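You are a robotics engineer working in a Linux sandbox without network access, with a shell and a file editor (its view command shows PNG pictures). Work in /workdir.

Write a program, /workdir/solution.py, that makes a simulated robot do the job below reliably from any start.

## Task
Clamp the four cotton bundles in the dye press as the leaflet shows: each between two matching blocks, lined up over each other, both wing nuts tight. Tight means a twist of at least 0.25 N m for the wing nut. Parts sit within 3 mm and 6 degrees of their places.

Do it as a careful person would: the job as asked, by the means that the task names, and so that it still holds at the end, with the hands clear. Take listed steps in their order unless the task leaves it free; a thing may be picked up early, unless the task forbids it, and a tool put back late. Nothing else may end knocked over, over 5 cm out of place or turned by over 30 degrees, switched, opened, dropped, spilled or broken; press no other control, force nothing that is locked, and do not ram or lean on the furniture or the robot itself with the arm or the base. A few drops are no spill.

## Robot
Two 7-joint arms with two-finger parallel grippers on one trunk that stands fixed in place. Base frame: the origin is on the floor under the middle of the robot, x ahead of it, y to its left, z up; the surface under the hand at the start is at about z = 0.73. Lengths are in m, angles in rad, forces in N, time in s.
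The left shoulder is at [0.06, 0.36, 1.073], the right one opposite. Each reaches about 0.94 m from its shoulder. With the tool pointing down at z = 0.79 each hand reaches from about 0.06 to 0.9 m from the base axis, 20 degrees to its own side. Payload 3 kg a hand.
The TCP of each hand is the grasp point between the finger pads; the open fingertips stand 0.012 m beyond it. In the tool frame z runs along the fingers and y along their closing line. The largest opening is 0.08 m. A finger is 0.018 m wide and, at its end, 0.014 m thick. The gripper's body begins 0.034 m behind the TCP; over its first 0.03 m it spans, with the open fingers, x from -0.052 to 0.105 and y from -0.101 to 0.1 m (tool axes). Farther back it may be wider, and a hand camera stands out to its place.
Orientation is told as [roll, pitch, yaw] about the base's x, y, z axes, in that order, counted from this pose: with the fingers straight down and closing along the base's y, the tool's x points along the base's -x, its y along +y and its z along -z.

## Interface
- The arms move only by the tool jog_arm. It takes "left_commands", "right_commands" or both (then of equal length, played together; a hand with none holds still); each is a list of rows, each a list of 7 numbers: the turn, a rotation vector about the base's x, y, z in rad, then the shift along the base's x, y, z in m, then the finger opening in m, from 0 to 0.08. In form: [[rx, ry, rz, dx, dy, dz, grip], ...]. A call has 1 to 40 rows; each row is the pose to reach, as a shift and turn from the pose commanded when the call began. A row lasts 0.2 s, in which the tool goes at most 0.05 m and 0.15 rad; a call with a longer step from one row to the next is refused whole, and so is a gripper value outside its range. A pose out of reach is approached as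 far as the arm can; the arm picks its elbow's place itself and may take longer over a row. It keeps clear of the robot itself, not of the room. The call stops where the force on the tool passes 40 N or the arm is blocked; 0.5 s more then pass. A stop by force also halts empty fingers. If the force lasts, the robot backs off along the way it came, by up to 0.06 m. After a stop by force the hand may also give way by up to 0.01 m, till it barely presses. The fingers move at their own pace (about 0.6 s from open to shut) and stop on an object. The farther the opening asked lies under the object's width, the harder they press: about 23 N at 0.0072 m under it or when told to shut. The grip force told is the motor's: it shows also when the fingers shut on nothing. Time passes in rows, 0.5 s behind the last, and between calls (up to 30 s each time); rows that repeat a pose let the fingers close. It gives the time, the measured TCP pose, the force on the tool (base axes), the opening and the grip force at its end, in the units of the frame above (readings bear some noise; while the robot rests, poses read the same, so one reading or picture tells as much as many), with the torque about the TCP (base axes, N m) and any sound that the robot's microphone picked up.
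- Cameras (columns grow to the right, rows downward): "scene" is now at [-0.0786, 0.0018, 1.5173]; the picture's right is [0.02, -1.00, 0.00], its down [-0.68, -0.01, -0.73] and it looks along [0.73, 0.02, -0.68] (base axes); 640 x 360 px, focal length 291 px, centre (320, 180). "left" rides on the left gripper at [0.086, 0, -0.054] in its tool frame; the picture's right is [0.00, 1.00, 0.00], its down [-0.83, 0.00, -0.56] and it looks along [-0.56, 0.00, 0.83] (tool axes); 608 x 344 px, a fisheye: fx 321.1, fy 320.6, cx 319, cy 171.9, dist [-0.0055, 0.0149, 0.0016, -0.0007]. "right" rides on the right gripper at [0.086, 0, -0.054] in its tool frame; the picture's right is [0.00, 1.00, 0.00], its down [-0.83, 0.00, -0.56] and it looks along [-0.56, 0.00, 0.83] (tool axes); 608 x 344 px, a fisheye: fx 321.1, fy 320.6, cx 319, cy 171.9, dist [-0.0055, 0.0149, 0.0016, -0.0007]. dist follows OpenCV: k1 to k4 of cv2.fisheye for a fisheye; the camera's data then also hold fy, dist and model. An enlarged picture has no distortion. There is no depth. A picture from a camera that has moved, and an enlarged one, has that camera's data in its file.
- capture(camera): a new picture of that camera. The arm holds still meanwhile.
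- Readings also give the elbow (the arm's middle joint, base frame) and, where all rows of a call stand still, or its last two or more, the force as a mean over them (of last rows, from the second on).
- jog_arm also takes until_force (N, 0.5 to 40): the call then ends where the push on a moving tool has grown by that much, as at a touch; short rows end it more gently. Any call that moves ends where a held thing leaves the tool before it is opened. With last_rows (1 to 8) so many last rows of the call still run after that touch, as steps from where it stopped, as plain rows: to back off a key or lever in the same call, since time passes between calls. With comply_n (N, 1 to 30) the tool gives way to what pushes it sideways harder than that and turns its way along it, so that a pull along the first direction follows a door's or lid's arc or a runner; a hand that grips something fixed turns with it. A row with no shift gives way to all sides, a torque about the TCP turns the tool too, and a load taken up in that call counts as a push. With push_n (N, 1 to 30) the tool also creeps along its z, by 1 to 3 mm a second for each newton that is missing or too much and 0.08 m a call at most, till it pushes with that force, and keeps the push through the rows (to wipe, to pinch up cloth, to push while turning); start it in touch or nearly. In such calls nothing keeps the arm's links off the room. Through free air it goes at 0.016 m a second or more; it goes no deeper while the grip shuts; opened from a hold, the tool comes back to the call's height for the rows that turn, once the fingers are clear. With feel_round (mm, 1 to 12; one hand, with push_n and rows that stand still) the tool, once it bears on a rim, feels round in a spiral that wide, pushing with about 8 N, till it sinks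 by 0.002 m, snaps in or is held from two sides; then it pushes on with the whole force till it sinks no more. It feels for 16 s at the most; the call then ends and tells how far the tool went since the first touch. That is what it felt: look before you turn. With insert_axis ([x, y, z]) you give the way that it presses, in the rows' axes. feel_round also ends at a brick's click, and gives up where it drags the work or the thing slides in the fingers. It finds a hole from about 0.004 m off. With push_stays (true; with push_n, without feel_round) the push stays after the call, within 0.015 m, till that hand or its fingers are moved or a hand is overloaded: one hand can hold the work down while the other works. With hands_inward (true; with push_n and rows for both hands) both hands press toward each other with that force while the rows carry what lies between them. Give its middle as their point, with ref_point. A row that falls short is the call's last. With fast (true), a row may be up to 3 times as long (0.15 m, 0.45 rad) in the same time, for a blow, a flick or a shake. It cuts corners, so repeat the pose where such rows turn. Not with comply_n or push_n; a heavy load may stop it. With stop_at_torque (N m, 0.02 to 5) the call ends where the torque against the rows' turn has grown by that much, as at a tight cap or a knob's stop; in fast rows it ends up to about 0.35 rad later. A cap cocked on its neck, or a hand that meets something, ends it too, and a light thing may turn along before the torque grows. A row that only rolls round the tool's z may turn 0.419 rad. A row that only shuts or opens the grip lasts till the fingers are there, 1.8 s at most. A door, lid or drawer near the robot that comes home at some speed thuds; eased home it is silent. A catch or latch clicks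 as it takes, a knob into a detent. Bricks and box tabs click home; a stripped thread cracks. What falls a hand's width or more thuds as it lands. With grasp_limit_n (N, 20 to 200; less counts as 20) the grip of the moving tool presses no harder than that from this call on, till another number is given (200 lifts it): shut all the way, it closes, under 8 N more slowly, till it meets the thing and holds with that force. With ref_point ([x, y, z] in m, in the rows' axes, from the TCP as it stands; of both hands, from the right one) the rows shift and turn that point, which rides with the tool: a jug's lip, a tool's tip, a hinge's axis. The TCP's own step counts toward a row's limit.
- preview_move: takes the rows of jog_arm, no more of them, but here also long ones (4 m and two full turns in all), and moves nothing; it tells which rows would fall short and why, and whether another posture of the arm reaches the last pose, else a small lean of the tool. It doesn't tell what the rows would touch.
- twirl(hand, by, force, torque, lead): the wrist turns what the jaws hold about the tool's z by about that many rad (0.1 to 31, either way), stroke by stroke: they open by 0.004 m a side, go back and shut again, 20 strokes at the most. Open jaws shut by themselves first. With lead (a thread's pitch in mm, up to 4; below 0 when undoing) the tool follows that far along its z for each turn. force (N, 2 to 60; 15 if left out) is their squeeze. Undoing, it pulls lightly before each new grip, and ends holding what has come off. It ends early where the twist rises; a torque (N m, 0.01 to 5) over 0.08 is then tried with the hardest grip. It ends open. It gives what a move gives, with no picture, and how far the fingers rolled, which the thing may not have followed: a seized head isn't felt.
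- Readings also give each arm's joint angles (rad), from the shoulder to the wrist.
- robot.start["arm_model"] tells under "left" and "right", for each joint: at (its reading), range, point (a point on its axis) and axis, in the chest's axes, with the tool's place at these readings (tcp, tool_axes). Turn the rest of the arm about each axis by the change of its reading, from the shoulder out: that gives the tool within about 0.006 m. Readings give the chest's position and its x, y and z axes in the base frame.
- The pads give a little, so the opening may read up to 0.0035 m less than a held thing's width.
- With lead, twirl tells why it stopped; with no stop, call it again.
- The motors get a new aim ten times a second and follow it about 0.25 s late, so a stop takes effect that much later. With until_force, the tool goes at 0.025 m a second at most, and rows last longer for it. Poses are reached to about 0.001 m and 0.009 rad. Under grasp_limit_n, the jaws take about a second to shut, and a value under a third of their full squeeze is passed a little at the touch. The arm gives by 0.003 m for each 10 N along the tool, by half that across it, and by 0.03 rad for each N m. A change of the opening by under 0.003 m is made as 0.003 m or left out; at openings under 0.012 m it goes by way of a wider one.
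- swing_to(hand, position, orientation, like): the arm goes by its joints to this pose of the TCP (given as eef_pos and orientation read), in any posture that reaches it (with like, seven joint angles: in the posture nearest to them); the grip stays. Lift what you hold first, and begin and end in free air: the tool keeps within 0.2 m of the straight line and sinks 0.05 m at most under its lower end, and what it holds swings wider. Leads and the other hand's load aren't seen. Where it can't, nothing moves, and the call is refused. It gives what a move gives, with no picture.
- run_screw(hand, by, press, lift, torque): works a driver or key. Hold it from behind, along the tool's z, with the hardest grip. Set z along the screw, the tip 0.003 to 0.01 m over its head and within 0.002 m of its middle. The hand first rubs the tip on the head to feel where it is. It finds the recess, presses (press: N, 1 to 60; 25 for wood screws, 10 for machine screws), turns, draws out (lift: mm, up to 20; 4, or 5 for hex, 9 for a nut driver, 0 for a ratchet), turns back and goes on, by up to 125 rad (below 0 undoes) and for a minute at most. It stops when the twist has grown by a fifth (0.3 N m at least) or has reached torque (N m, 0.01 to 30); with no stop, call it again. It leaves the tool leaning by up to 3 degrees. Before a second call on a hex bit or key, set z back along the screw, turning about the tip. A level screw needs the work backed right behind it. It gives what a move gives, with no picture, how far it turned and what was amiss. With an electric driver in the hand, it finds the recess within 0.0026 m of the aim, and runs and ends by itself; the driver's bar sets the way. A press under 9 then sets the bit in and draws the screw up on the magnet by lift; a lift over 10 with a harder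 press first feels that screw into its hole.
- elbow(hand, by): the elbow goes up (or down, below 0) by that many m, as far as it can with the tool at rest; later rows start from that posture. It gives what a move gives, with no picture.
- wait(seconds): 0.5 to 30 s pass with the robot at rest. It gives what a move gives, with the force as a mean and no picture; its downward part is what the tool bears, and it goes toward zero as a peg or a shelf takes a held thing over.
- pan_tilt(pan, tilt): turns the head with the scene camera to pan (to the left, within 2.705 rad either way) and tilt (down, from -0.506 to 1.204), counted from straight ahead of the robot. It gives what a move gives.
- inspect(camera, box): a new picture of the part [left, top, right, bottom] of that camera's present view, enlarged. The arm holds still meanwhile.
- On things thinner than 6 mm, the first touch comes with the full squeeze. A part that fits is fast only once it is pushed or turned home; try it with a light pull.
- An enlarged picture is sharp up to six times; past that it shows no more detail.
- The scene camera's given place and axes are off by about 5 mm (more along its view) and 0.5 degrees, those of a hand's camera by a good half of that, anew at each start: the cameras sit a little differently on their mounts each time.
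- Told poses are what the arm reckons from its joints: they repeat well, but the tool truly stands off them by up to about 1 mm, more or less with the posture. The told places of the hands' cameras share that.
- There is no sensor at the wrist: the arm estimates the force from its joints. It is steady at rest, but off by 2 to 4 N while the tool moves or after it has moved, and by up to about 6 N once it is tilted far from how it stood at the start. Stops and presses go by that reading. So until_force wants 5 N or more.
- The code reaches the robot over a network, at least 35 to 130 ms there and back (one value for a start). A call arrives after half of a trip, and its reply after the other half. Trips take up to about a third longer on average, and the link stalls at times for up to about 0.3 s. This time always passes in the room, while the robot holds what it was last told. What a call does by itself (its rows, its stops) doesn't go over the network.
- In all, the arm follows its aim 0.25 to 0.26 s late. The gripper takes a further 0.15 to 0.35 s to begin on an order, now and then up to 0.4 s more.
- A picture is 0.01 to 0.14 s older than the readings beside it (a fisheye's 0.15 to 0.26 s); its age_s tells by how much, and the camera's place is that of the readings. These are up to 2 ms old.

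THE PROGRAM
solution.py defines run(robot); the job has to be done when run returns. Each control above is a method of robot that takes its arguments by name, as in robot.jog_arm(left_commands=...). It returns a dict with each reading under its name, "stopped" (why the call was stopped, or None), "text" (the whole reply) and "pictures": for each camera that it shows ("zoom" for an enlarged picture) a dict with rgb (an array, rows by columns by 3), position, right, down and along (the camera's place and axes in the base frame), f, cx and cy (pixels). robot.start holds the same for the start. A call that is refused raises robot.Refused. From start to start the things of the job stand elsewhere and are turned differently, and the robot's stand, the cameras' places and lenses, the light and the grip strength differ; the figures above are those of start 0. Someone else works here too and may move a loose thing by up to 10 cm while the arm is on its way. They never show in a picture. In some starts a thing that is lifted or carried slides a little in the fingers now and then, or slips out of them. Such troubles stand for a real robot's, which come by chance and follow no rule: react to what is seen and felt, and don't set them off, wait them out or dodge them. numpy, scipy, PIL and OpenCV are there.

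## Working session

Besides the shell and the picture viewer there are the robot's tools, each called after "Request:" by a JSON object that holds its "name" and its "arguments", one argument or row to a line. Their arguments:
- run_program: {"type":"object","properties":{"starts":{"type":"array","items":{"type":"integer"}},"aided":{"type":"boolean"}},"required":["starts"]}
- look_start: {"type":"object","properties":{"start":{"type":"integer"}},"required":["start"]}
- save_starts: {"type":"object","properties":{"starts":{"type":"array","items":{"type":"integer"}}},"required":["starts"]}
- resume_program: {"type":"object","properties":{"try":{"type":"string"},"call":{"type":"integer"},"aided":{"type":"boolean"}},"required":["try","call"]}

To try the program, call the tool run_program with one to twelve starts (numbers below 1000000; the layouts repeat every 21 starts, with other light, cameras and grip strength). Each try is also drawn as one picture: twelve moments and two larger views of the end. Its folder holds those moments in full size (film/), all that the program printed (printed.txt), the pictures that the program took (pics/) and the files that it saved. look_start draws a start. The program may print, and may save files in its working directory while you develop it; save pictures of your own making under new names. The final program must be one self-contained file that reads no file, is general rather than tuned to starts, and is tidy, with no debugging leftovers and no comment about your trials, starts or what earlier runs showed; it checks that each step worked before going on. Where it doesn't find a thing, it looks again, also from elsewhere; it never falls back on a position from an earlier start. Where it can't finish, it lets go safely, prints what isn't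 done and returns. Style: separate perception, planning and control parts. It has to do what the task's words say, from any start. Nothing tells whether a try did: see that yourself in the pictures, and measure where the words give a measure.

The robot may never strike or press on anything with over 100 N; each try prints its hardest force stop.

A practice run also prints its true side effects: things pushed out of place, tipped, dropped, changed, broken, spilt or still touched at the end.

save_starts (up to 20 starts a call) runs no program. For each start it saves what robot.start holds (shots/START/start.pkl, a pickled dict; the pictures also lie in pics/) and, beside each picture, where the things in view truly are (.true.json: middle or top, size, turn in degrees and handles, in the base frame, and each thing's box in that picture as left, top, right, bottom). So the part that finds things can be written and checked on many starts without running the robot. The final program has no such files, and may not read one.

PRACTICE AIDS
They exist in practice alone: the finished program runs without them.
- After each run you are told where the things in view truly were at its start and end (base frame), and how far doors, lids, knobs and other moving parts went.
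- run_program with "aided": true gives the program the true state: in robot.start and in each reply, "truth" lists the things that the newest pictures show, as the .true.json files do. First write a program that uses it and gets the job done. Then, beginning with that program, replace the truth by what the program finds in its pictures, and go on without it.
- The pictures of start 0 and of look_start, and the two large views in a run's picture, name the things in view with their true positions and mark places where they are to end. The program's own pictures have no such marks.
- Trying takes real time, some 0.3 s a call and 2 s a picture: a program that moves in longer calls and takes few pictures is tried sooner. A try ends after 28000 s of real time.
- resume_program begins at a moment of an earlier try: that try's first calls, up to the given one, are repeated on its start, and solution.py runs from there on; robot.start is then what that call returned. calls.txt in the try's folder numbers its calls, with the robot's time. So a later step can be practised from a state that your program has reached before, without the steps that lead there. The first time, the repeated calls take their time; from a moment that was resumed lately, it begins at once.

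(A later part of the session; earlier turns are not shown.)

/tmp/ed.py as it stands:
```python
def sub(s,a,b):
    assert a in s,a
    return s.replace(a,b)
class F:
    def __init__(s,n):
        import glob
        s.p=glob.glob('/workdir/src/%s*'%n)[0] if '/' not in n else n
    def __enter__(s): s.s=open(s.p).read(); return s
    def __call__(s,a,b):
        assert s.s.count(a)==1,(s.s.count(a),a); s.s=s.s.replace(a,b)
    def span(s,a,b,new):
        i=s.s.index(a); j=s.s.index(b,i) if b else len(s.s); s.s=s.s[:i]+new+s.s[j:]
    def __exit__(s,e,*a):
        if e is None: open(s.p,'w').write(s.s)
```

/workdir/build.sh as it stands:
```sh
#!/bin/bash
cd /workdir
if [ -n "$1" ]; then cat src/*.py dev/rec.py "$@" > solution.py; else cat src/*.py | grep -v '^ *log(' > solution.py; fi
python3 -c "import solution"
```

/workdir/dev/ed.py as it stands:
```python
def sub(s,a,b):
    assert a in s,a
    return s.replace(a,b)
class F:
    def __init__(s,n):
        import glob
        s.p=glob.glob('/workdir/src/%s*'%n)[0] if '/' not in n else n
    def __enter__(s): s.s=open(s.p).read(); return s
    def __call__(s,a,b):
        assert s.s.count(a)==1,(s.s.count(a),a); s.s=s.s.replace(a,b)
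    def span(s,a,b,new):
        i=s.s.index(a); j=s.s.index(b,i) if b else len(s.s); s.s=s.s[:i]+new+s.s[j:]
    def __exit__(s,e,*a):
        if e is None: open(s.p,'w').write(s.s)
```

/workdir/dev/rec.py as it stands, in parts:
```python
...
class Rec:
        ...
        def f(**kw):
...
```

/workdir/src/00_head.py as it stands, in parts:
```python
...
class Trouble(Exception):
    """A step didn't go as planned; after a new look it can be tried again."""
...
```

```bash
cd /workdir && sed -n 60,341p src/10_parts.py
```

```text
def leaning(grips):
    """The same grips leant about their closing line, to reach farther or past an obstacle."""
    def leant(tool, lean):
        height = 0.0007 + FINGER_TIP * np.cos(lean) + FINGER_WIDTH / 2 * np.sin(abs(lean))
        return at_height(tool @ pose(turn=(0, lean, 0)) @ pose((0, 0, -0.007)), height)

    return [Grip(leant(grip.tool, lean), grip.width, False) for grip in grips for lean in (-0.38, 0.38, 0.58)]


def side_grips(width, spot, axis_height, yaws=(np.pi / 2, -np.pi / 2)):
    """Grips on a part that lies on its side, at that spot of its axis; at yaw 0 they close along it."""
    return [Grip(pose(UP * spot) @ inv(ON_SIDE) @ grip.tool, width, False)
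            for grip in top_grips(width, 0.0003 - axis_height, yaws)]


def on_edge(foot, lean, height):
    """The pose of a part that leans over the edge of its foot."""
    return pose((0, -foot, height), turn=(lean, 0, 0)) @ pose((0, foot, 0))


def is_on_side(frame):
    return abs(tilt_of(frame) - np.pi / 2) < 0.35


def unrolled(frame):
    """A part that lies on its side, turned about its own axis till its x is level."""
    return frame @ pose(yaw=wrap(-np.arctan2(frame[2, 0], frame[2, 1]), np.pi) * is_on_side(frame))


def block_kind(name, outline, folds):
    low, high = outline[:, 1].min(), outline[:, 1].max()
    deep, shallow = (top_grips(high - low, tips_at, (0, np.pi)[:1 + folds % 2], aside=(high + low) / 2)
                     for tips_at in (0.002, POCKET_DEPTH + 0.0008))
    shape = Shape(0.002, fuzz=0.00025, is_round=folds > 6).prism(outline, 0, 0.014, rounding=0.0002)
    return Kind(name, shape, outline, 0.014, folds, deep + shallow + leaning(deep))


def board_kind(name, height, pockets):
    outline = rectangle(0.26, 0.056)
    shape = Shape(0.003).prism(outline, 0, height)
    for rim in pockets + [polygon(0.0047, 12) + [x, 0] for x in (-ROD_X, ROD_X)]:
        shape.rim(rim, height)
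    return Kind(name, shape, outline, height, 1 if pockets else 2, top_grips(0.056, 0.002, (0, np.pi), back=0.010))


def rod_shape(low, step, corners):
    """A rod from that height up to its chamfered tip."""
    shape = Shape(step, is_round=True).prism(polygon(ROD_RADIUS, corners), low, ROD_TOP - 0.0015, ends=False)
    return shape.rim(polygon(0.003, corners), ROD_TOP)


def base_kind():
    outline = rectangle(*BASE_SIZE)
    shape = Shape(0.003).prism(outline, 0.008, BASE_TOP - 0.0002).prism(outline, 0, 0.008, edges=False)
    shape.rim(polygon(0.024 + POCKET_PLAY / np.cos(np.pi / 6), 6) + [POCKET_X, 0], BASE_TOP)
    shape.rim(cut_triangle(0.0162 + POCKET_PLAY, 0.024 + POCKET_PLAY) - [POCKET_X, 0], BASE_TOP)
    for x in (-ROD_X, ROD_X):
        shape.join(rod_shape(BASE_TOP, 0.006, 12), pose((x, 0, 0)))
    return Kind("press base", shape, outline, BASE_TOP, 1, [])


def washer_kind():
    outline = polygon(0.013, 40)
    shape = Shape(0.0015, is_round=True).prism(outline, 0, 0.008).rim(polygon(0.0045, 20), 0.008)
    grips = top_grips(0.026, 0.0006)
    grips += leaning(grips) + side_grips(0.026, 0.004, 0.01)
    lying = pose((0, 0.004, 0.013)) @ ON_SIDE
    return Kind("washer", shape, outline, 0.008, 24, grips, lying, on_edge(0.013, 0.9, 0.002))


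def nut_kind():
    bore = polygon(0.0044, 12)
    shape = Shape(0.0015).prism(polygon(HUB_RADIUS, 28), 0, HUB_HEIGHT)
    shape.rim(bore, HUB_HEIGHT).rim(bore, 0, -UP)
    for yaw in (0, np.pi):
        shape.prism(WING, -0.0017, 0.0017, pose(yaw=yaw) @ ON_SIDE)
    outline = rectangle(2 * WING_TIP[0], 2 * HUB_RADIUS)
    grips = top_grips(2 * HUB_RADIUS, 0.001, (-HUB_FLAT, HUB_FLAT))
    grips += [replace(grip, is_firm=False) for grip in top_grips(2 * WING_TIP[0], 0.009, (np.pi / 2,))]
    grips += leaning(grips[:2]) + side_grips(2 * WING_TIP[0], WING_TIP[1] + 0.001, 0.0078)
    grips += side_grips(0.0145, 0.0075, 0.0078, (0, np.pi))
    lying = pose((0, HUB_HEIGHT, 0.0078)) @ ON_SIDE
    return Kind("wing nut", shape, outline, WING[:, 1].max(), 2, grips, lying, on_edge(HUB_RADIUS, 0.57, 0.008))


def bundle_kind():
    outline = rectangle(0.056, 0.056)
    shape = Shape(0.002, fuzz=0.0005).prism(outline, 0, 0.019, rounding=0.0003, taper=0.0011)
    grips = top_grips(0.056, 0.004)
    return Kind("cotton bundle", shape, outline, 0.019, 4, grips + leaning(grips))


TRIANGLE = block_kind("triangle block", cut_triangle(0.0162, 0.024), 3)
HEXAGON = block_kind("hexagon block", polygon(0.024, 6), 6)
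SQUARE = block_kind("square block", rectangle(0.038, 0.038), 4)
ROUND = block_kind("round block", polygon(0.021, 48), 24)
BLOCKS = (TRIANGLE, HEXAGON, SQUARE, ROUND)
BOARD = board_kind("middle board", 0.012, [rectangle(*[0.038 + 2 * POCKET_PLAY] * 2) + [POCKET_X, 0],
                                           polygon(0.021 + POCKET_PLAY, 40) - [POCKET_X, 0]])
BAR = board_kind("clamp bar", 0.014, [])
BASE, BUNDLE, WASHER, NUT = base_kind(), bundle_kind(), washer_kind(), nut_kind()
MAT = Shape(0.01).prism(rectangle(*MAT_SIZE), -MAT_THICKNESS, 0, edges=False).rim(rectangle(*MAT_SIZE), 0)
ROD_TIP = rod_shape(ROD_TOP - 0.011, 0.0007, 28)
TABLE = Shape(0).box((-1, 1), (-1, 1), (-0.1, -MAT_THICKNESS))
BACKDROP = joined([(Shape(0).box((0, 1), (-1, 1), (0, 1)), pose((0.2, 0, 0), turn=(0, 0.35, 0)))])  # the leaflet's room
PLANKS = (BOARD, BAR)
ON_RODS = (BOARD, BAR, WASHER, NUT)


@dataclass(eq=False)
class Part:
    kind: Kind
    pose: np.ndarray

    @property
    def body(self):
        return self.kind.shape, self.pose

    @property
    def middle(self):
        return apply(self.pose, UP * self.kind.height / 2)

    @property
    def bottom(self):
        return apply(self.pose, self.kind.shape.points)[:, 2].min()

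    @property
    def top(self):
        return apply(self.pose, self.kind.shape.points)[:, 2].max()

    @property
    def footprint(self):
        return hull(apply(self.pose, np.concatenate(self.kind.shape.corners)))

    def gap(self, outline):
        return outline_gaps(apply(self.pose, self.kind.shape.points[::3]), outline).min()


@dataclass(eq=False)
class Load(Part):
    """A part in the fingers. Its pose, and the pose that the camera made of it, are in the tool's frame."""
    seeming: np.ndarray = None
    taken_at: np.ndarray = None  # the tool's pose when it gripped the part

    def tool_for(self, goal, height):
        """The tool pose that brings the part that high over the goal."""
        return raised(goal @ inv(self.pose), height)


def leaflet():
    """The parts in the leaflet's order, each with its place in the frame of the press base."""
    steps, z = [], BASE_TOP
    for blocks, cover in (((TRIANGLE, HEXAGON), BOARD), ((ROUND, SQUARE), BAR)):
        z -= POCKET_DEPTH
        for pair in (blocks, (BUNDLE, BUNDLE), blocks):
            steps += [Part(kind, pose((x, 0, z))) for kind, x in zip(pair, (-POCKET_X, POCKET_X))]
            z += pair[0].height
        steps.append(Part(cover, pose((0, 0, z))))
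        z += cover.height
    for kind in (WASHER, NUT):
        steps += [Part(kind, pose((x, 0, z))) for x in (-ROD_X, ROD_X)]
        z += kind.height
    return steps


STEPS = leaflet()


def past_mat(mat, points):
    """How far points lie beyond the edge of the mat; below 0 on it."""
    return box_gap(apply(inv(mat), points)[..., :2], MAT_SIZE / 2)


@cache
def press_shape(steps):
    return joined([(BASE.shape, EYE)] + [step.body for step in steps])


@dataclass
class Bench:
    """What is known of the things on the table."""
    mat: np.ndarray = None
    press: np.ndarray = None
    stack: list = field(default_factory=list)  # the steps that are done
    loose: list = field(default_factory=list)
    clamping: list = field(default_factory=list)  # the nuts that have been turned till they resisted
    snags: list = field(default_factory=list)  # tool poses that an arm failed to get to

    @property
    def to_do(self):
        return [step for step in STEPS if step not in self.stack]

    @property
    def missing(self):
        """How many parts of each kind are neither in the press nor known to lie about."""
        if self.press is None:
            return Counter([BASE])
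        return Counter(step.kind for step in self.to_do) - Counter(part.kind for part in self.loose)

    @property
    def tops(self):
        """The steps that are done and that no later one covers."""
        def covers(upper, lower):
            way = (upper.pose - lower.pose)[:3, 3]
            return way[2] > 0 and abs(way[0]) < upper.kind.radius

        return [step for step in self.stack if not any(covers(other, step) for other in self.stack)]

    @property
    def base(self):
        return Part(BASE, self.press)

    @property
    def press_body(self):
        return press_shape(tuple(self.stack)), self.press

    def placed(self, step):
        return Part(step.kind, self.press @ step.pose)

    def add(self, part):
        if part.kind is BASE:
            self.press = part.pose
        elif all(norm(part.middle - other.middle) > 0.015 for other in self.loose + list(map(self.placed, self.stack))):
            self.loose.append(part)

    def shuns(self, tool):
        """Whether an arm has failed more than once to get to that pose or over it."""
        return sum(norm(at_height(tool, 0) - at_height(snag, 0)) < 0.05 for snag in self.snags) > 1

    def without(self, *parts):
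        return replace(self, loose=[part for part in self.loose if part not in parts],
                       stack=[step for step in self.stack if step not in parts])

    def bodies(self):
        return [self.press_body] + [part.body for part in self.loose] if self.press is not None else []

    def surroundings(self):
        return joined([(shape, self.mat) for shape in (TABLE, MAT, BACKDROP)] + self.bodies())


def finger_boxes(opening):
    """Limits along the tool's x, y and z of boxes that enclose the fingers."""
    sections = (((-0.009, 0.009), (0, 0.0148), (-0.006, FINGER_TIP)),
                ((-0.010, 0.010), (0.007, 0.021), (-0.016, -0.006)),
                ((-0.011, 0.011), (0.007, 0.027), (-0.036, -0.016)))
    return [(x, side * (opening / 2 + np.array(y)), z) for side in (-1, 1) for x, y, z in sections]


HAND_BOXES = (((-0.023, 0.023), (-0.102, 0.102), (-0.064, -0.034)),   # palm
              ((-0.033, 0.033), (-0.104, 0.104), (-0.105, -0.064)),   # gripper body
              ((-0.054, -0.023), (-0.040, 0.040), (-0.105, -0.034)),  # bracket
              ((0.068, 0.105), (-0.020, 0.020), (-0.100, -0.034)),    # camera
              ((0.020, 0.080), (-0.012, 0.012), (-0.110, -0.062)),    # camera arm
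              ((-0.048, 0.090), (-0.050, 0.050), (-0.165, -0.105)),   # flange
              ((-0.060, 0.130), (-0.130, 0.130), (-0.270, -0.165)))   # wrist
HAND_POINTS = np.concatenate([grid(*(np.linspace(*limits, 7) for limits in box))
                              for box in [*finger_boxes(0), *HAND_BOXES]])


def hand_shape(opening):
    """The parts of the hand that hide things from a camera."""
    shape = Shape(0.001)
    for limits in finger_boxes(opening) + list(HAND_BOXES[:3]):
        shape.box(*limits)
    return shape


def pad_shape(opening):
    """The edges of the finger pads that show in the hand's own camera."""
    shape = Shape(0.001)
    front = [[0.00875, 0.003, 0.0102], [0.00875, 0.0095, 0.0102], [0.00875, 0.0095, -0.00545],
             [0.00875, 0.003, -0.00545]]
    top = [[0.00875, 0.0081, -0.0058], [-0.0076, 0.0079, -0.006], [-0.0076, 0.003, -0.006]]
    for side in (-1, 1):
        for line in (front, top):
            corners = (np.array(line) + [0, opening / 2, 0]) * [1, side, 1]
            for start, end in zip(corners, corners[1:]):
                shape.edge(start, end, [unit(CAMERA_AT)] * 2)
    return shape
```

```bash
cd /workdir && for k in "press" "whole press" "held" "seen" "nut" "top"; do echo "== $k"; cat runs/0[3-6]*/log.txt 2>/dev/null | grep -E "^[0-9]+ $k [01]\.[0-9]+/" | sed -E "s/^[0-9]+ $k ([01]\.[0-9]+).*/\1/" | python3 -c "
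import sys,numpy as np
a=np.array([float(x) for x in sys.stdin]); print(len(a), np.histogram(a,[0,.3,.4,.5,.55,.6,.65,.7,.75,.8,.9,1.01])[0])"; done; grep -E "^[0-9]+ press 0\.[0-6]" runs/0[3-6]*/log.txt | head -40
```

```text
== press
1473 [   4    2    0    0    5    5   13   31   55  122 1236]
== whole press
160 [ 7 11  0  0  0  0  0  1 19 41 81]
== held
1168 [   0    0    0    0    0    1    1    6    0   22 1138]
== seen
2878 [  20    7    8    5    1    1    0    1    3   45 2787]
== nut
619 [  0   0   0   0   0   0   0   0   0   3 616]
== top
1227 [   0    0    0    0    0    0    0    1    3   43 1180]
runs/031_start8/log.txt:415 press 0.65/225 [1.0 0.1 -0.2] [-0.0 0.0 -0.0]
runs/035_start1/log.txt:586 press 0.65/285 [0.1 -0.4 -0.2] [-0.0 0.0 -0.1]
runs/035_start1/log.txt:788 press 0.69/281 [-0.5 -0.4 -0.1] [0.0 -0.0 -0.1]
runs/035_start3/log.txt:847 press 0.62/235 [-0.4 1.0 -0.0] [0.0 0.0 -0.1]
runs/035_start3/log.txt:864 press 0.62/281 [-0.2 0.2 -0.0] [0.0 -0.0 -0.0]
runs/035_start9/log.txt:492 press 0.62/296 [0.2 0.1 -0.2] [-0.0 0.0 -0.0]
runs/035_start9/log.txt:601 press 0.68/285 [-0.5 0.5 0.3] [0.0 0.0 0.0]
runs/036_start3/log.txt:540 press 0.63/283 [0.1 0.1 -0.1] [0.0 -0.0 0.0]
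runs/037_start5/log.txt:73 press 0.56/281 [-0.5 0.8 0.2] [-0.0 -0.0 0.0]
runs/044_start43/log.txt:605 press 0.69/285 [-0.4 0.4 0.2] [0.0 -0.0 0.0]
runs/044_start45/log.txt:676 press 0.69/281 [0.3 -0.0 0.1] [-0.0 -0.0 -0.0]
runs/044_start46/log.txt:658 press 0.67/222 [0.0 0.1 -0.3] [-0.0 0.0 -0.0]
runs/044_start47/log.txt:710 press 0.68/281 [-0.3 0.1 -0.2] [-0.0 -0.0 -0.0]
runs/044_start48/log.txt:463 press 0.67/280 [0.3 -0.3 0.1] [0.0 -0.0 -0.0]
runs/056_start43/log.txt:132 press 0.37/276 [2.8 2.0 0.0] [0.0 0.0 -0.2]
runs/056_start43/log.txt:167 press 0.23/280 [-0.0 0.2 0.2] [0.0 0.0 0.0]
runs/056_start43/log.txt:202 press 0.24/274 [-0.2 -0.1 -0.0] [0.0 -0.0 -0.0]
runs/057_start43/log.txt:107 press 0.30/280 [0.0 1.1 -0.1] [0.0 0.0 -0.0]
runs/057_start43/log.txt:142 press 0.22/279 [0.1 0.2 0.1] [0.0 0.0 -0.0]
runs/057_start43/log.txt:177 press 0.22/274 [0.4 -0.6 -0.0] [0.0 0.0 -0.0]
runs/062_start45/log.txt:630 press 0.65/280 [0.3 0.1 0.0] [-0.0 -0.0 0.0]
runs/062_start48/log.txt:529 press 0.67/280 [0.1 0.0 0.3] [0.0 -0.0 -0.0]
runs/062_start48/log.txt:668 press 0.62/157 [-0.5 -0.1 -0.0] [-0.0 -0.0 0.0]
runs/062_start67/log.txt:772 press 0.65/280 [0.2 0.1 0.1] [-0.0 -0.0 -0.0]
runs/062_start67/log.txt:841 press 0.69/280 [0.1 0.1 0.1] [-0.0 -0.0 0.0]
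runs/068_start93/log.txt:636 press 0.57/281 [-0.2 -0.1 0.3] [-0.0 -0.0 0.0]
runs/068_start93/log.txt:656 press 0.58/281 [-0.4 0.1 0.2] [-0.0 -0.0 0.0]
runs/068_start93/log.txt:676 press 0.59/281 [-0.4 0.2 0.2] [-0.0 -0.0 0.0]
runs/068_start93/log.txt:699 press 0.59/281 [-0.6 -0.0 0.2] [-0.0 -0.0 -0.0]
```

```bash
cd /workdir && PYTHONPATH=dev python - <<'E'
from ed import F
with F('20') as f:
    f('''    if fit.support < 0.6:
        raise Trouble("the press isn't where it was")''','''    if fit.support < 0.45:  # the two edges of a side that is seen edge-on show as one
        raise Trouble("the press isn't where it was")''')
E
cat dev/t_full.py; ./build.sh dev/t_full.py; df -h /workdir | tail -1; du -sh runs
```

```text
MOST_SETBACKS=3
/dev/vda        252G  5.0G   77G   7% /
2.9G	runs
```

Request:
{"name": "run_program", "arguments": {
  "starts": [105,106,108,109,111,114,115,117]
}}

```text
start 105: the program ran to its end; ended at 1105 s after 698 calls; force stops 0; side effects: none; picture: runs/069_start105/film.png
truly, at the start (base frame, m): press base middle [0.794, 0.054, 0.817], turned 177.0 degrees; middle board middle [0.841, 0.314, 0.745], turned -91.0 degrees; clamp bar middle [0.829, -0.286, 0.746], turned -91.0 degrees; triangle block middle [0.654, 0.267, 0.746], turned -91.0 degrees; triangle block middle [0.742, 0.185, 0.746], turned -121.0 degrees; cotton bundle middle [0.635, -0.222, 0.748], turned -97.0 degrees; hexagon block middle [0.744, 0.421, 0.746], turned -66.0 degrees; hexagon block middle [0.652, 0.345, 0.746], turned -96.0 degrees; cotton bundle middle [0.633, -0.322, 0.748], turned -93.0 degrees; round block middle [0.74, 0.265, 0.746], turned -41.0 degrees; round block middle [0.649, 0.189, 0.746], turned -71.0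 degrees; cotton bundle middle [0.73, -0.224, 0.748], turned -89.0 degrees; square block middle [0.654, 0.423, 0.746], turned -16.0 degrees; square block middle [0.742, 0.343, 0.746], turned -46.0 degrees; cotton bundle middle [0.728, -0.324, 0.748], turned -85.0 degrees; thick washer middle [0.702, -0.024, 0.743], turned 9.0 degrees
truly, at the end (base frame, m): press base middle [0.728, -0.016, 0.817], turned -87.0 degrees; middle board middle [0.728, -0.016, 0.813], turned -87.0 degrees; clamp bar middle [0.728, -0.016, 0.868], turned -87.0 degrees; triangle block middle [0.73, 0.026, 0.767], turned -87.0 degrees; triangle block middle [0.724, 0.03, 0.8], turned 33.0 degrees; cotton bundle middle [0.73, -0.059, 0.784], turned -87.0 degrees; hexagon block middle [0.73, -0.057, 0.8], turned -87.0 degrees; hexagon block middle [0.73, -0.058, 0.767], turned -87.0 degrees; cotton bundle middle [0.729, -0.059, 0.838], turned -87.0 degrees; round block middle [0.725, 0.025, 0.855], turned -38.0 degrees; round block middle [0.726, 0.026, 0.822], turned -68.0 degrees; cotton bundle middle [0.725, 0.026, 0.784], turned -87.0 degrees; square block middle [0.73, -0.059, 0.855], turned 4.0 degrees; square block middle [0.731, -0.057, 0.822], turned -87.0 degrees; cotton bundle middle [0.726, 0.026, 0.838], turned -87.0 degrees; thick washer middle [0.722, 0.091, 0.879], turned 11.0 degrees
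Looking again: stopped in row 4 (right hand): the held thing left the tool; the commanded pose is now the measured one
UNDONE [] 18
cpu 55

start 106: the program ran to its end; ended at 1127 s after 735 calls; force stops 0; side effects: none; picture: runs/069_start106/film.png
truly, at the start (base frame, m): press base middle [0.72, 0.054, 0.817], turned -90.0 degrees; middle board middle [0.778, 0.354, 0.745], turned -90.0 degrees; clamp bar middle [0.782, -0.246, 0.746], turned -90.0 degrees; triangle block middle [0.592, 0.302, 0.746], turned -90.0 degrees; triangle block middle [0.682, 0.223, 0.746], turned -120.0 degrees; cotton bundle middle [0.587, -0.187, 0.748], turned -96.0 degrees; hexagon block middle [0.677, 0.459, 0.746], turned -65.0 degrees; hexagon block middle [0.588, 0.38, 0.746], turned -95.0 degrees; cotton bundle middle [0.588, -0.287, 0.748], turned -92.0 degrees; round block middle [0.679, 0.303, 0.746], turned -40.0 degrees; round block middle [0.589, 0.224, 0.746], turned -70.0 degrees; cotton bundle middle [0.682, -0.186, 0.748], turned -88.0 degrees; square block middle [0.587, 0.458, 0.746], turned -15.0 degrees; square block middle [0.678, 0.381, 0.746], turned -45.0 degrees; cotton bundle middle [0.683, -0.286, 0.748], turned -84.0 degrees; thick washer middle [0.637, -0.045, 0.743], turned 179.0 degrees
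truly, at the end (base frame, m): press base middle [0.72, 0.054, 0.817], turned -90.0 degrees; middle board middle [0.721, 0.054, 0.813], turned -90.0 degrees; clamp bar middle [0.72, 0.055, 0.869], turned -90.0 degrees; triangle block middle [0.724, 0.096, 0.767], turned -91.0 degrees; triangle block middle [0.719, 0.099, 0.8], turned 30.0 degrees; cotton bundle middle [0.72, 0.096, 0.784], turned 0.0 degrees; hexagon block middle [0.72, 0.012, 0.8], turned -90.0 degrees; hexagon block middle [0.72, 0.012, 0.767], turned -150.0 degrees; cotton bundle middle [0.721, 0.012, 0.838], turned -90.0 degrees; round block middle [0.721, 0.096, 0.855], turned -39.0 degrees; round block middle [0.721, 0.096, 0.822], turned -69.0 degrees; cotton bundle middle [0.721, 0.011, 0.784], turned -90.0 degrees; square block middle [0.721, 0.012, 0.822], turned 0.0 degrees; square block middle [0.72, 0.013, 0.855], turned 0.0 degrees; cotton bundle middle [0.72, 0.094, 0.838], turned 0.0 degrees; thick washer middle [0.72, -0.053, 0.879], turned 179.0 degrees
Looking again: stopped in row 8 (left hand): the held thing left the tool; the commanded pose is now the measured one
Looking again: stopped in row 4 (right hand): the held thing left the tool; the commanded pose is now the measured one
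UNDONE [] 18
cpu 32

start 108: the program ran to its end; ended at 1104 s after 711 calls; force stops 0; side effects: none; picture: runs/069_start108/film.png
truly, at the start (base frame, m): press base middle [0.777, -0.035, 0.817], turned -90.0 degrees; middle board middle [0.837, 0.265, 0.745], turned -90.0 degrees; clamp bar middle [0.836, -0.335, 0.746], turned -90.0 degrees; triangle block middle [0.651, 0.214, 0.746], turned -90.0 degrees; triangle block middle [0.74, 0.134, 0.746], turned -120.0 degrees; cotton bundle middle [0.641, -0.275, 0.748], turned -96.0 degrees; hexagon block middle [0.737, 0.37, 0.746], turned -65.0 degrees; hexagon block middle [0.647, 0.292, 0.746], turned -95.0 degrees; cotton bundle middle [0.641, -0.375, 0.748], turned -92.0 degrees; round block middle [0.737, 0.214, 0.746], turned -40.0 degrees; round block middle [0.647, 0.136, 0.746], turned -70.0 degrees; cotton bundle middle [0.736, -0.275, 0.748], turned -88.0 degrees; square block middle [0.647, 0.37, 0.746], turned -15.0 degrees; square block middle [0.737, 0.292, 0.746], turned -45.0 degrees; cotton bundle middle [0.736, -0.375, 0.748], turned -84.0 degrees; thick washer middle [0.687, -0.13, 0.743], turned 24.0 degrees
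truly, at the end (base frame, m): press base middle [0.715, -0.03, 0.817], turned -89.0 degrees; middle board middle [0.716, -0.03, 0.813], turned -89.0 degrees; clamp bar middle [0.716, -0.029, 0.868], turned -89.0 degrees; triangle block middle [0.713, 0.015, 0.767], turned 31.0 degrees; triangle block middle [0.719, 0.012, 0.8], turned -89.0 degrees; cotton bundle middle [0.716, -0.072, 0.784], turned -89.0 degrees; hexagon block middle [0.716, -0.071, 0.8], turned -89.0 degrees; hexagon block middle [0.716, -0.072, 0.767], turned -89.0 degrees; cotton bundle middle [0.716, -0.073, 0.838], turned -89.0 degrees; round block middle [0.715, 0.012, 0.822], turned -39.0 degrees; round block middle [0.715, 0.011, 0.855], turned -99.0 degrees; cotton bundle middle [0.715, 0.012, 0.784], turned -89.0 degrees; square block middle [0.716, -0.072, 0.821], turned 1.0 degrees; square block middle [0.716, -0.073, 0.854], turned -89.0 degrees; cotton bundle middle [0.714, 0.012, 0.838], turned -89.0 degrees; thick washer middle [0.713, 0.078, 0.88], turned 24.0 degrees
Looking again: the triangle block isn't where it was expected
UNDONE [] 18
cpu 50

start 109: the program ran to its end; ended at 1300 s after 819 calls; force stops 0; side effects: none; picture: runs/069_start109/film.png
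truly, at the start (base frame, m): press base middle [0.83, -0.04, 0.817], turned -90.0 degrees; middle board middle [0.888, 0.26, 0.745], turned -90.0 degrees; clamp bar middle [0.891, -0.34, 0.746], turned -90.0 degrees; triangle block middle [0.702, 0.209, 0.746], turned -90.0 degrees; triangle block middle [0.792, 0.129, 0.746], turned -120.0 degrees; cotton bundle middle [0.696, -0.281, 0.748], turned -96.0 degrees; hexagon block middle [0.788, 0.365, 0.746], turned -65.0 degrees; hexagon block middle [0.698, 0.287, 0.746], turned -95.0 degrees; cotton bundle middle [0.696, -0.381, 0.748], turned -92.0 degrees; round block middle [0.788, 0.209, 0.746], turned -40.0 degrees; round block middle [0.699, 0.131, 0.746], turned -70.0 degrees; cotton bundle middle [0.791, -0.28, 0.748], turned -88.0 degrees; square block middle [0.698, 0.365, 0.746], turned -15.0 degrees; square block middle [0.788, 0.287, 0.746], turned -45.0 degrees; cotton bundle middle [0.791, -0.38, 0.748], turned -84.0 degrees; thick washer middle [0.698, 0.011, 0.743], turned 71.0 degrees
truly, at the end (base frame, m): press base middle [0.714, -0.03, 0.817], turned -88.0 degrees; middle board middle [0.715, -0.03, 0.813], turned -88.0 degrees; clamp bar middle [0.715, -0.031, 0.868], turned -88.0 degrees; triangle block middle [0.718, 0.012, 0.767], turned -89.0 degrees; triangle block middle [0.712, 0.01, 0.8], turned 151.0 degrees; cotton bundle middle [0.716, -0.072, 0.784], turned -89.0 degrees; hexagon block middle [0.716, -0.071, 0.8], turned -88.0 degrees; hexagon block middle [0.716, -0.072, 0.767], turned -90.0 degrees; cotton bundle middle [0.713, 0.012, 0.838], turned -89.0 degrees; round block middle [0.714, 0.013, 0.822], turned -38.0 degrees; round block middle [0.714, 0.012, 0.855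], turned -68.0 degrees; cotton bundle middle [0.713, 0.012, 0.784], turned -88.0 degrees; square block middle [0.716, -0.072, 0.855], turned 2.0 degrees; square block middle [0.716, -0.072, 0.822], turned 2.0 degrees; cotton bundle middle [0.715, -0.072, 0.838], turned -89.0 degrees; thick washer middle [0.711, 0.077, 0.879], turned 83.0 degrees
Looking again: the washer isn't where it was expected
Looking again: the wing nut isn't where it was expected
UNDONE [] 18
cpu 74

start 111: the program ran to its end; ended at 1398 s after 834 calls; force stops 0; side effects: none; picture: runs/069_start111/film.png
truly, at the start (base frame, m): press base middle [0.872, -0.006, 0.817], turned -90.0 degrees; middle board middle [0.934, 0.294, 0.745], turned -90.0 degrees; clamp bar middle [0.93, -0.306, 0.746], turned -90.0 degrees; triangle block middle [0.747, 0.244, 0.746], turned -90.0 degrees; triangle block middle [0.836, 0.164, 0.746], turned -120.0 degrees; cotton bundle middle [0.735, -0.245, 0.748], turned -96.0 degrees; hexagon block middle [0.834, 0.4, 0.746], turned -65.0 degrees; hexagon block middle [0.744, 0.322, 0.746], turned -95.0 degrees; cotton bundle middle [0.734, -0.345, 0.748], turned -92.0 degrees; round block middle [0.833, 0.244, 0.746], turned -40.0 degrees; round block middle [0.743, 0.166, 0.746], turned -70.0 degrees; cotton bundle middle [0.83, -0.245, 0.748], turned -88.0 degrees; square block middle [0.744, 0.4, 0.746], turned -15.0 degrees; square block middle [0.834, 0.322, 0.746], turned -45.0 degrees; cotton bundle middle [0.829, -0.345, 0.748], turned -84.0 degrees; thick washer middle [0.781, -0.061, 0.743], turned -144.0 degrees
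truly, at the end (base frame, m): press base middle [0.717, -0.032, 0.817], turned -94.0 degrees; middle board middle [0.717, -0.033, 0.813], turned -93.0 degrees; clamp bar middle [0.718, -0.031, 0.868], turned -94.0 degrees; triangle block middle [0.724, 0.009, 0.767], turned -94.0 degrees; triangle block middle [0.718, 0.013, 0.8], turned 27.0 degrees; cotton bundle middle [0.72, 0.011, 0.784], turned -94.0 degrees; hexagon block middle [0.715, -0.073, 0.8], turned -93.0 degrees; hexagon block middle [0.715, -0.074, 0.767], turned -94.0 degrees; cotton bundle middle [0.715, -0.074, 0.784], turned -93.0 degrees; round block middle [0.719, 0.01, 0.822], turned -44.0 degrees; round block middle [0.719, 0.011, 0.855], turned -59.0 degrees; cotton bundle middle [0.715, -0.072, 0.838], turned -93.0 degrees; square block middle [0.715, -0.074, 0.821], turned -4.0 degrees; square block middle [0.715, -0.073, 0.854], turned -93.0 degrees; cotton bundle middle [0.72, 0.01, 0.838], turned -94.0 degrees; thick washer middle [0.711, -0.139, 0.879], turned -149.0 degrees
UNDONE [] 18
cpu 78

start 114: the program ran to its end; ended at 1261 s after 739 calls; force stops 0; side effects: none; picture: runs/069_start114/film.png
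truly, at the start (base frame, m): press base middle [0.79, 0.024, 0.817], turned 174.0 degrees; middle board middle [0.827, 0.294, 0.745], turned -89.0 degrees; clamp bar middle [0.838, -0.306, 0.746], turned -89.0 degrees; triangle block middle [0.642, 0.24, 0.746], turned -89.0 degrees; triangle block middle [0.733, 0.161, 0.746], turned -119.0 degrees; cotton bundle middle [0.642, -0.249, 0.748], turned -95.0 degrees; hexagon block middle [0.726, 0.397, 0.746], turned -64.0 degrees; hexagon block middle [0.637, 0.318, 0.746], turned -94.0 degrees; cotton bundle middle [0.644, -0.349, 0.748], turned -91.0 degrees; round block middle [0.728, 0.241, 0.746], turned -39.0 degrees; round block middle [0.64, 0.162, 0.746], turned -69.0 degrees; cotton bundle middle [0.737, -0.248, 0.748], turned -87.0 degrees; square block middle [0.636, 0.396, 0.746], turned -14.0 degrees; square block middle [0.727, 0.319, 0.746], turned -44.0 degrees; cotton bundle middle [0.739, -0.348, 0.748], turned -83.0 degrees; thick washer middle [0.69, -0.085, 0.743], turned -38.0 degrees
truly, at the end (base frame, m): press base middle [0.729, -0.025, 0.817], turned -88.0 degrees; middle board middle [0.73, -0.025, 0.813], turned -88.0 degrees; clamp bar middle [0.73, -0.025, 0.868], turned -88.0 degrees; triangle block middle [0.732, 0.017, 0.767], turned -89.0 degrees; triangle block middle [0.725, 0.019, 0.8], turned 32.0 degrees; cotton bundle middle [0.73, -0.068, 0.784], turned -88.0 degrees; hexagon block middle [0.73, -0.067, 0.767], turned -88.0 degrees; hexagon block middle [0.73, -0.068, 0.8], turned -89.0 degrees; cotton bundle middle [0.732, -0.067, 0.838], turned -88.0 degrees; round block middle [0.728, 0.017, 0.855], turned -37.0 degrees; round block middle [0.729, 0.016, 0.822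], turned -67.0 degrees; cotton bundle middle [0.728, 0.016, 0.784], turned -88.0 degrees; square block middle [0.733, -0.067, 0.821], turned 2.0 degrees; square block middle [0.732, -0.068, 0.854], turned -88.0 degrees; cotton bundle middle [0.728, 0.017, 0.838], turned -88.0 degrees; thick washer middle [0.726, 0.082, 0.88], turned -34.0 degrees
Looking again: the arm fell short of its aim
Looking again: stopped in row 7 (left hand): the held thing left the tool; the commanded pose is now the measured one
UNDONE [] 18
cpu 75

start 115: the program ran to its end; ended at 1326 s after 803 calls; force stops 0; side effects: none; picture: runs/069_start115/film.png
truly, at the start (base frame, m): press base middle [0.791, -0.106, 0.817], turned 84.0 degrees; middle board middle [0.844, 0.217, 0.745], turned -90.0 degrees; clamp bar middle [0.922, -0.44, 0.746], turned 87.0 degrees; triangle block middle [0.658, 0.166, 0.746], turned -90.0 degrees; triangle block middle [0.748, 0.086, 0.746], turned -120.0 degrees; cotton bundle middle [0.65, -0.323, 0.748], turned -96.0 degrees; hexagon block middle [0.744, 0.322, 0.746], turned -65.0 degrees; hexagon block middle [0.654, 0.244, 0.746], turned -95.0 degrees; cotton bundle middle [0.65, -0.423, 0.748], turned -92.0 degrees; round block middle [0.745, 0.166, 0.746], turned -40.0 degrees; round block middle [0.655, 0.088, 0.746], turned -70.0 degrees; cotton bundle middle [0.745, -0.323, 0.748], turned -88.0 degrees; square block middle [0.654, 0.322, 0.746], turned -15.0 degrees; square block middle [0.744, 0.244, 0.746], turned -45.0 degrees; cotton bundle middle [0.745, -0.423, 0.748], turned -84.0 degrees; thick washer middle [0.589, 0.038, 0.743], turned 81.0 degrees
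truly, at the end (base frame, m): press base middle [0.744, -0.028, 0.817], turned 92.0 degrees; middle board middle [0.745, -0.028, 0.813], turned 92.0 degrees; clamp bar middle [0.744, -0.028, 0.869], turned 92.0 degrees; triangle block middle [0.749, -0.073, 0.8], turned -148.0 degrees; triangle block middle [0.748, -0.073, 0.767], turned -148.0 degrees; cotton bundle middle [0.743, 0.014, 0.784], turned -88.0 degrees; hexagon block middle [0.743, 0.014, 0.8], turned -28.0 degrees; hexagon block middle [0.743, 0.014, 0.767], turned -89.0 degrees; cotton bundle middle [0.743, 0.014, 0.838], turned -88.0 degrees; round block middle [0.745, -0.069, 0.855], turned -38.0 degrees; round block middle [0.746, -0.069, 0.822], turned -99.0 degrees; cotton bundle middle [0.747, -0.069, 0.784], turned -89.0 degrees; square block middle [0.744, 0.015, 0.822], turned 2.0 degrees; square block middle [0.743, 0.016, 0.855], turned 1.0 degrees; cotton bundle middle [0.746, -0.07, 0.838], turned -89.0 degrees; thick washer middle [0.741, 0.079, 0.88], turned 83.0 degrees
Looking again: the triangle block isn't where it was expected
Looking again: stopped in row 5 (right hand): the held thing left the tool; the commanded pose is now the measured one
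UNDONE [] 18
cpu 52

start 117: the program ran to its end; ended at 834 s after 567 calls; force stops 0; side effects: none; picture: runs/069_start117/film.png
truly, at the start (base frame, m): press base middle [0.732, -0.065, 0.817], turned -91.0 degrees; middle board middle [0.797, 0.234, 0.745], turned -91.0 degrees; clamp bar middle [0.787, -0.366, 0.746], turned -91.0 degrees; triangle block middle [0.61, 0.187, 0.746], turned -91.0 degrees; triangle block middle [0.698, 0.105, 0.746], turned -121.0 degrees; cotton bundle middle [0.593, -0.302, 0.748], turned -97.0 degrees; hexagon block middle [0.699, 0.341, 0.746], turned -66.0 degrees; hexagon block middle [0.608, 0.265, 0.746], turned -96.0 degrees; cotton bundle middle [0.591, -0.402, 0.748], turned -93.0 degrees; round block middle [0.696, 0.185, 0.746], turned -41.0 degrees; round block middle [0.605, 0.109, 0.746], turned -71.0 degrees; cotton bundle middle [0.688, -0.304, 0.748], turned -89.0 degrees; square block middle [0.609, 0.343, 0.746], turned -16.0 degrees; square block middle [0.698, 0.263, 0.746], turned -46.0 degrees; cotton bundle middle [0.686, -0.404, 0.748], turned -85.0 degrees; thick washer middle [0.545, -0.19, 0.743], turned 62.0 degrees
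truly, at the end (base frame, m): press base middle [0.711, -0.039, 0.817], turned -91.0 degrees; middle board middle [0.711, -0.039, 0.813], turned -91.0 degrees; clamp bar middle [0.599, 0.139, 0.746], turned -90.0 degrees; triangle block middle [0.716, 0.003, 0.8], turned -92.0 degrees; triangle block middle [0.716, 0.003, 0.767], turned -91.0 degrees; cotton bundle middle [0.709, -0.081, 0.784], turned -91.0 degrees; hexagon block middle [0.71, -0.081, 0.8], turned -92.0 degrees; hexagon block middle [0.709, -0.081, 0.767], turned -92.0 degrees; cotton bundle middle [0.712, 0.003, 0.838], turned -91.0 degrees; round block middle [0.711, 0.003, 0.855], turned -42.0 degrees; round block middle [0.712, 0.003, 0.822], turned -72.0 degrees; cotton bundle middle [0.711, 0.004, 0.784], turned -91.0 degrees; square block middle [0.71, -0.08, 0.822], turned -1.0 degrees; square block middle [0.71, -0.081, 0.855], turned -1.0 degrees; cotton bundle middle [0.71, -0.082, 0.838], turned -91.0 degrees; thick washer middle [0.545, -0.19, 0.743], turned 62.0 degrees
Looking again: the arm fell short of its aim
Looking again: the cotton bundle isn't where it was expected
Looking again: the press isn't where it was
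Looking again: no way to get the square block to its place
Looking again: no way to get the square block to its place
Looking again: no way to get the square block to its place
Looking again: no way to get the square block to its place
UNDONE ['fitting a square block'] 13
cpu 47
```

```bash
cd /workdir; grep -nE "ACTION|TROUBLE" runs/069_start117/log.txt | cut -c1-170; tail -62 runs/069_start117/log.txt | cut -c1-170
```

```text
22:41 ACTION MOVE triangle block left g1 (0.696 0.108 0.739 y118 t0)->(0.588 0.036 0.739 y119 t0)
29:59 ACTION MOVE wing nut left g0 (0.591 -0.097 0.739 y88 t0)->(0.593 -0.098 0.739 y59 t0)
36:77 ACTION MOVE wing nut left g12 (0.598 -0.187 0.747 y98 t90)->(0.613 -0.161 0.747 y-30 t90)
43:95 ACTION MOVE wing nut right g0 (0.593 -0.098 0.739 y-120 t0)->(0.593 -0.098 0.739 y-150 t0)
50:117 ACTION WALK (0.710 -0.030 0.739 y-90 t0) 1:0.007,-1.67,0.000 -1:0.000,-1.57,0.040
59:138 TROUBLE the arm fell short of its aim 
62:150 ACTION MOUNT 0 triangle block right g3 (0.588 0.035 0.739 y-120 t0)->(0.712 0.004 0.760 y-91 t0)
73:171 ACTION MOUNT 1 hexagon block left g1 (0.608 0.265 0.739 y-95 t0)->(0.710 -0.081 0.760 y-91 t0)
85:194 ACTION MOUNT 2 cotton bundle right g0 (0.688 -0.303 0.739 y91 t0)->(0.712 0.004 0.774 y88 t0)
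95:214 ACTION MOUNT 3 cotton bundle right g0 (0.593 -0.301 0.739 y-96 t0)->(0.710 -0.080 0.774 y-91 t0)
106:233 ACTION MOUNT 4 triangle block right g1 (0.607 0.188 0.739 y-90 t0)->(0.712 0.004 0.793 y-91 t0)
116:252 ACTION MOUNT 5 hexagon block left g0 (0.700 0.342 0.739 y-66 t0)->(0.710 -0.080 0.793 y-91 t0)
126:272 ACTION MOUNT 6 middle board left g0 (0.798 0.235 0.739 y-90 t0)->(0.711 -0.038 0.807 y-91 t0)
140:297 ACTION MOUNT 7 round block right g1 (0.605 0.110 0.739 y-59 t0)->(0.712 0.004 0.814 y-61 t0)
152:320 ACTION MOUNT 8 square block left g1 (0.609 0.344 0.739 y-105 t0)->(0.710 -0.080 0.814 y-91 t0)
163:343 ACTION MOUNT 9 cotton bundle right g0 (0.591 -0.401 0.739 y86 t0)->(0.712 0.003 0.828 y88 t0)
166:348 TROUBLE the cotton bundle isn't where it was expected 
172:358 ACTION MOUNT 9 cotton bundle right g0 (0.633 -0.311 0.739 y90 t0)->(0.711 0.004 0.828 y88 t0)
181:376 ACTION MOUNT 10 cotton bundle right g0 (0.686 -0.403 0.739 y-85 t0)->(0.710 -0.080 0.828 y-91 t0)
191:395 ACTION MOUNT 11 round block left g0 (0.697 0.186 0.739 y-59 t0)->(0.711 0.004 0.847 y-61 t0)
203:415 ACTION MOUNT 12 square block left g0 (0.698 0.264 0.739 y-136 t0)->(0.710 -0.080 0.847 y-91 t0)
213:433 ACTION MOUNT 13 clamp bar right g1 (0.787 -0.365 0.739 y-91 t0)->(0.711 -0.038 0.861 y-91 t0)
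227:460 ACTION MOUNT 14 washer left g0 (0.524 -0.028 0.739 y29 t0)->(0.713 0.070 0.875 y28 t0)
239:483 ACTION MOUNT 13 clamp bar left g0 (0.712 -0.041 0.861 y-90 t0)->(0.711 -0.039 0.861 y-91 t0)
241:486 TROUBLE the press isn't where it was 
255:526 ACTION MOVE clamp bar left g0 (0.712 -0.041 0.861 y-90 t0)->(0.599 0.140 0.739 y-90 t0)
262:544 ACTION None
263:544 TROUBLE no way to get the square block to its place 
268:553 ACTION None
269:553 TROUBLE no way to get the square block to its place 
274:560 ACTION None
275:560 TROUBLE no way to get the square block to its place 
280:567 ACTION None
281:567 TROUBLE no way to get the square block to its place 
451 press 0.94/283 [0.0 0.3 0.2] [-0.0 -0.0 0.0]
451 seen 1.00/262 [0.1 0.4 0.0] [-0.0 0.0 -0.1]
451 top 0.95/261 [1.3 0.2 0.0] [-0.1 0.4 -0.2]
451 top 1.00/52 [0.7 -0.4 0.0] [0.4 0.1 0.6]
455 held 1.00/89 [-0.0 0.0 -0.1] [-0.1 0.0 -0.0]
456 lowered 0.6 [-1.3 3.6 0.9]
460 top 1.00/151 [0.5 0.6 -0.1] [-0.0 0.2 -0.2]
460 ACTION MOUNT 14 washer left g0 (0.524 -0.028 0.739 y29 t0)->(0.713 0.070 0.875 y28 t0)
465 seen 1.00/88 [0.2 -0.3 0.0] [0.0 -0.0 0.0]
468 width -1.4
470 seen 1.00/62 [0.2 -0.3 0.0] [0.0 -0.0 0.0]
470 seen 1.00/62 [-0.4 -0.2 0.3] [0.1 0.1 0.0]
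474 held 0.98/62 [1.4 0.8 -1.1] [0.1 -0.0 0.0]
474 press 0.66/191 [0.1 -0.2 -0.2] [0.0 -0.0 -0.0]
474 top 0.91/222 [0.6 -0.8 -0.1] [0.7 -0.1 0.1]
477 held 1.00/62 [0.2 0.1 -0.2] [-0.0 -0.0 -0.0]
477 press 0.97/37 [0.2 -0.1 -0.1] [0.0 0.0 0.0]
479 lowered 0.1 [1.0 0.1 1.4]
483 top 0.94/226 [0.8 -2.2 -0.0] [0.8 -0.1 0.3]
483 ACTION MOUNT 13 clamp bar left g0 (0.712 -0.041 0.861 y-90 t0)->(0.711 -0.039 0.861 y-91 t0)
486 press 0.43/168 [-1.9 0.3 -0.0] [-0.0 -0.0 -0.0]
486 TROUBLE the press isn't where it was 
491 whole press 0.65/1112 [0.3 0.3 0.2] [0.0 0.0 -0.0]
492 press 0.88/278 [-0.4 0.0 -0.1] [0.0 -0.0 0.0]
492 top 0.73/255 [1.3 -0.0 0.0] [0.0 -1.2 0.1]
492 top 0.35/52 [-4.3 -9.8 0.0] [-0.1 -0.1 3.1]
495 missing ['square block']
498 missing ['square block']
501 missing ['square block']
506 missing ['square block']
511 missing ['square block']
517 stray 0.79/33 [0.0 0.0 0.0] [-0.0 0.0 -0.0]
517 missing ['square block']
520 missing ['square block']
526 stray 1.00/35 [0.0 0.0 0.0] [0.0 0.0 -0.0]
526 ACTION MOVE clamp bar left g0 (0.712 -0.041 0.861 y-90 t0)->(0.599 0.140 0.739 y-90 t0)
529 seen 1.00/147 [-0.3 1.5 -0.0] [0.0 0.0 -0.3]
532 width -0.3
534 seen 0.99/92 [0.5 1.9 0.0] [0.0 -0.0 0.0]
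534 seen 1.00/92 [0.0 -0.0 0.2] [0.1 -0.0 -0.0]
538 held 1.00/92 [0.1 0.0 0.1] [-0.1 -0.0 0.0]
544 seen 1.00/165 [0.1 0.4 -0.0] [0.0 -0.0 0.3]
544 ACTION None
544 TROUBLE no way to get the square block to its place 
549 whole press 0.87/1042 [0.5 0.1 0.1] [0.0 0.0 -0.0]
550 press 0.97/278 [-0.5 -0.1 -0.1] [0.0 -0.0 -0.0]
550 top 0.93/256 [1.0 0.1 -0.0] [-0.0 -0.2 0.0]
550 top 0.85/129 [0.6 -0.6 0.0] [0.1 -0.6 -0.2]
553 ACTION None
553 TROUBLE no way to get the square block to its place 
556 whole press 0.86/1042 [0.5 -0.0 0.1] [0.0 0.0 -0.0]
557 press 0.97/278 [-0.5 -0.0 -0.1] [0.0 -0.0 -0.0]
557 top 0.93/256 [1.0 0.1 -0.0] [-0.0 -0.2 0.1]
557 top 0.84/129 [0.6 -0.5 0.0] [0.1 -0.7 -0.0]
560 ACTION None
560 TROUBLE no way to get the square block to its place 
563 whole press 0.86/1042 [0.6 0.0 0.1] [0.0 0.0 0.1]
564 press 0.97/278 [-0.6 -0.0 -0.1] [0.0 -0.0 -0.0]
564 top 0.95/256 [1.0 0.1 -0.0] [-0.0 -0.1 0.0]
564 top 0.85/129 [0.6 -0.6 0.0] [0.1 -0.6 -0.1]
567 ACTION None
567 TROUBLE no way to get the square block to its place 
```

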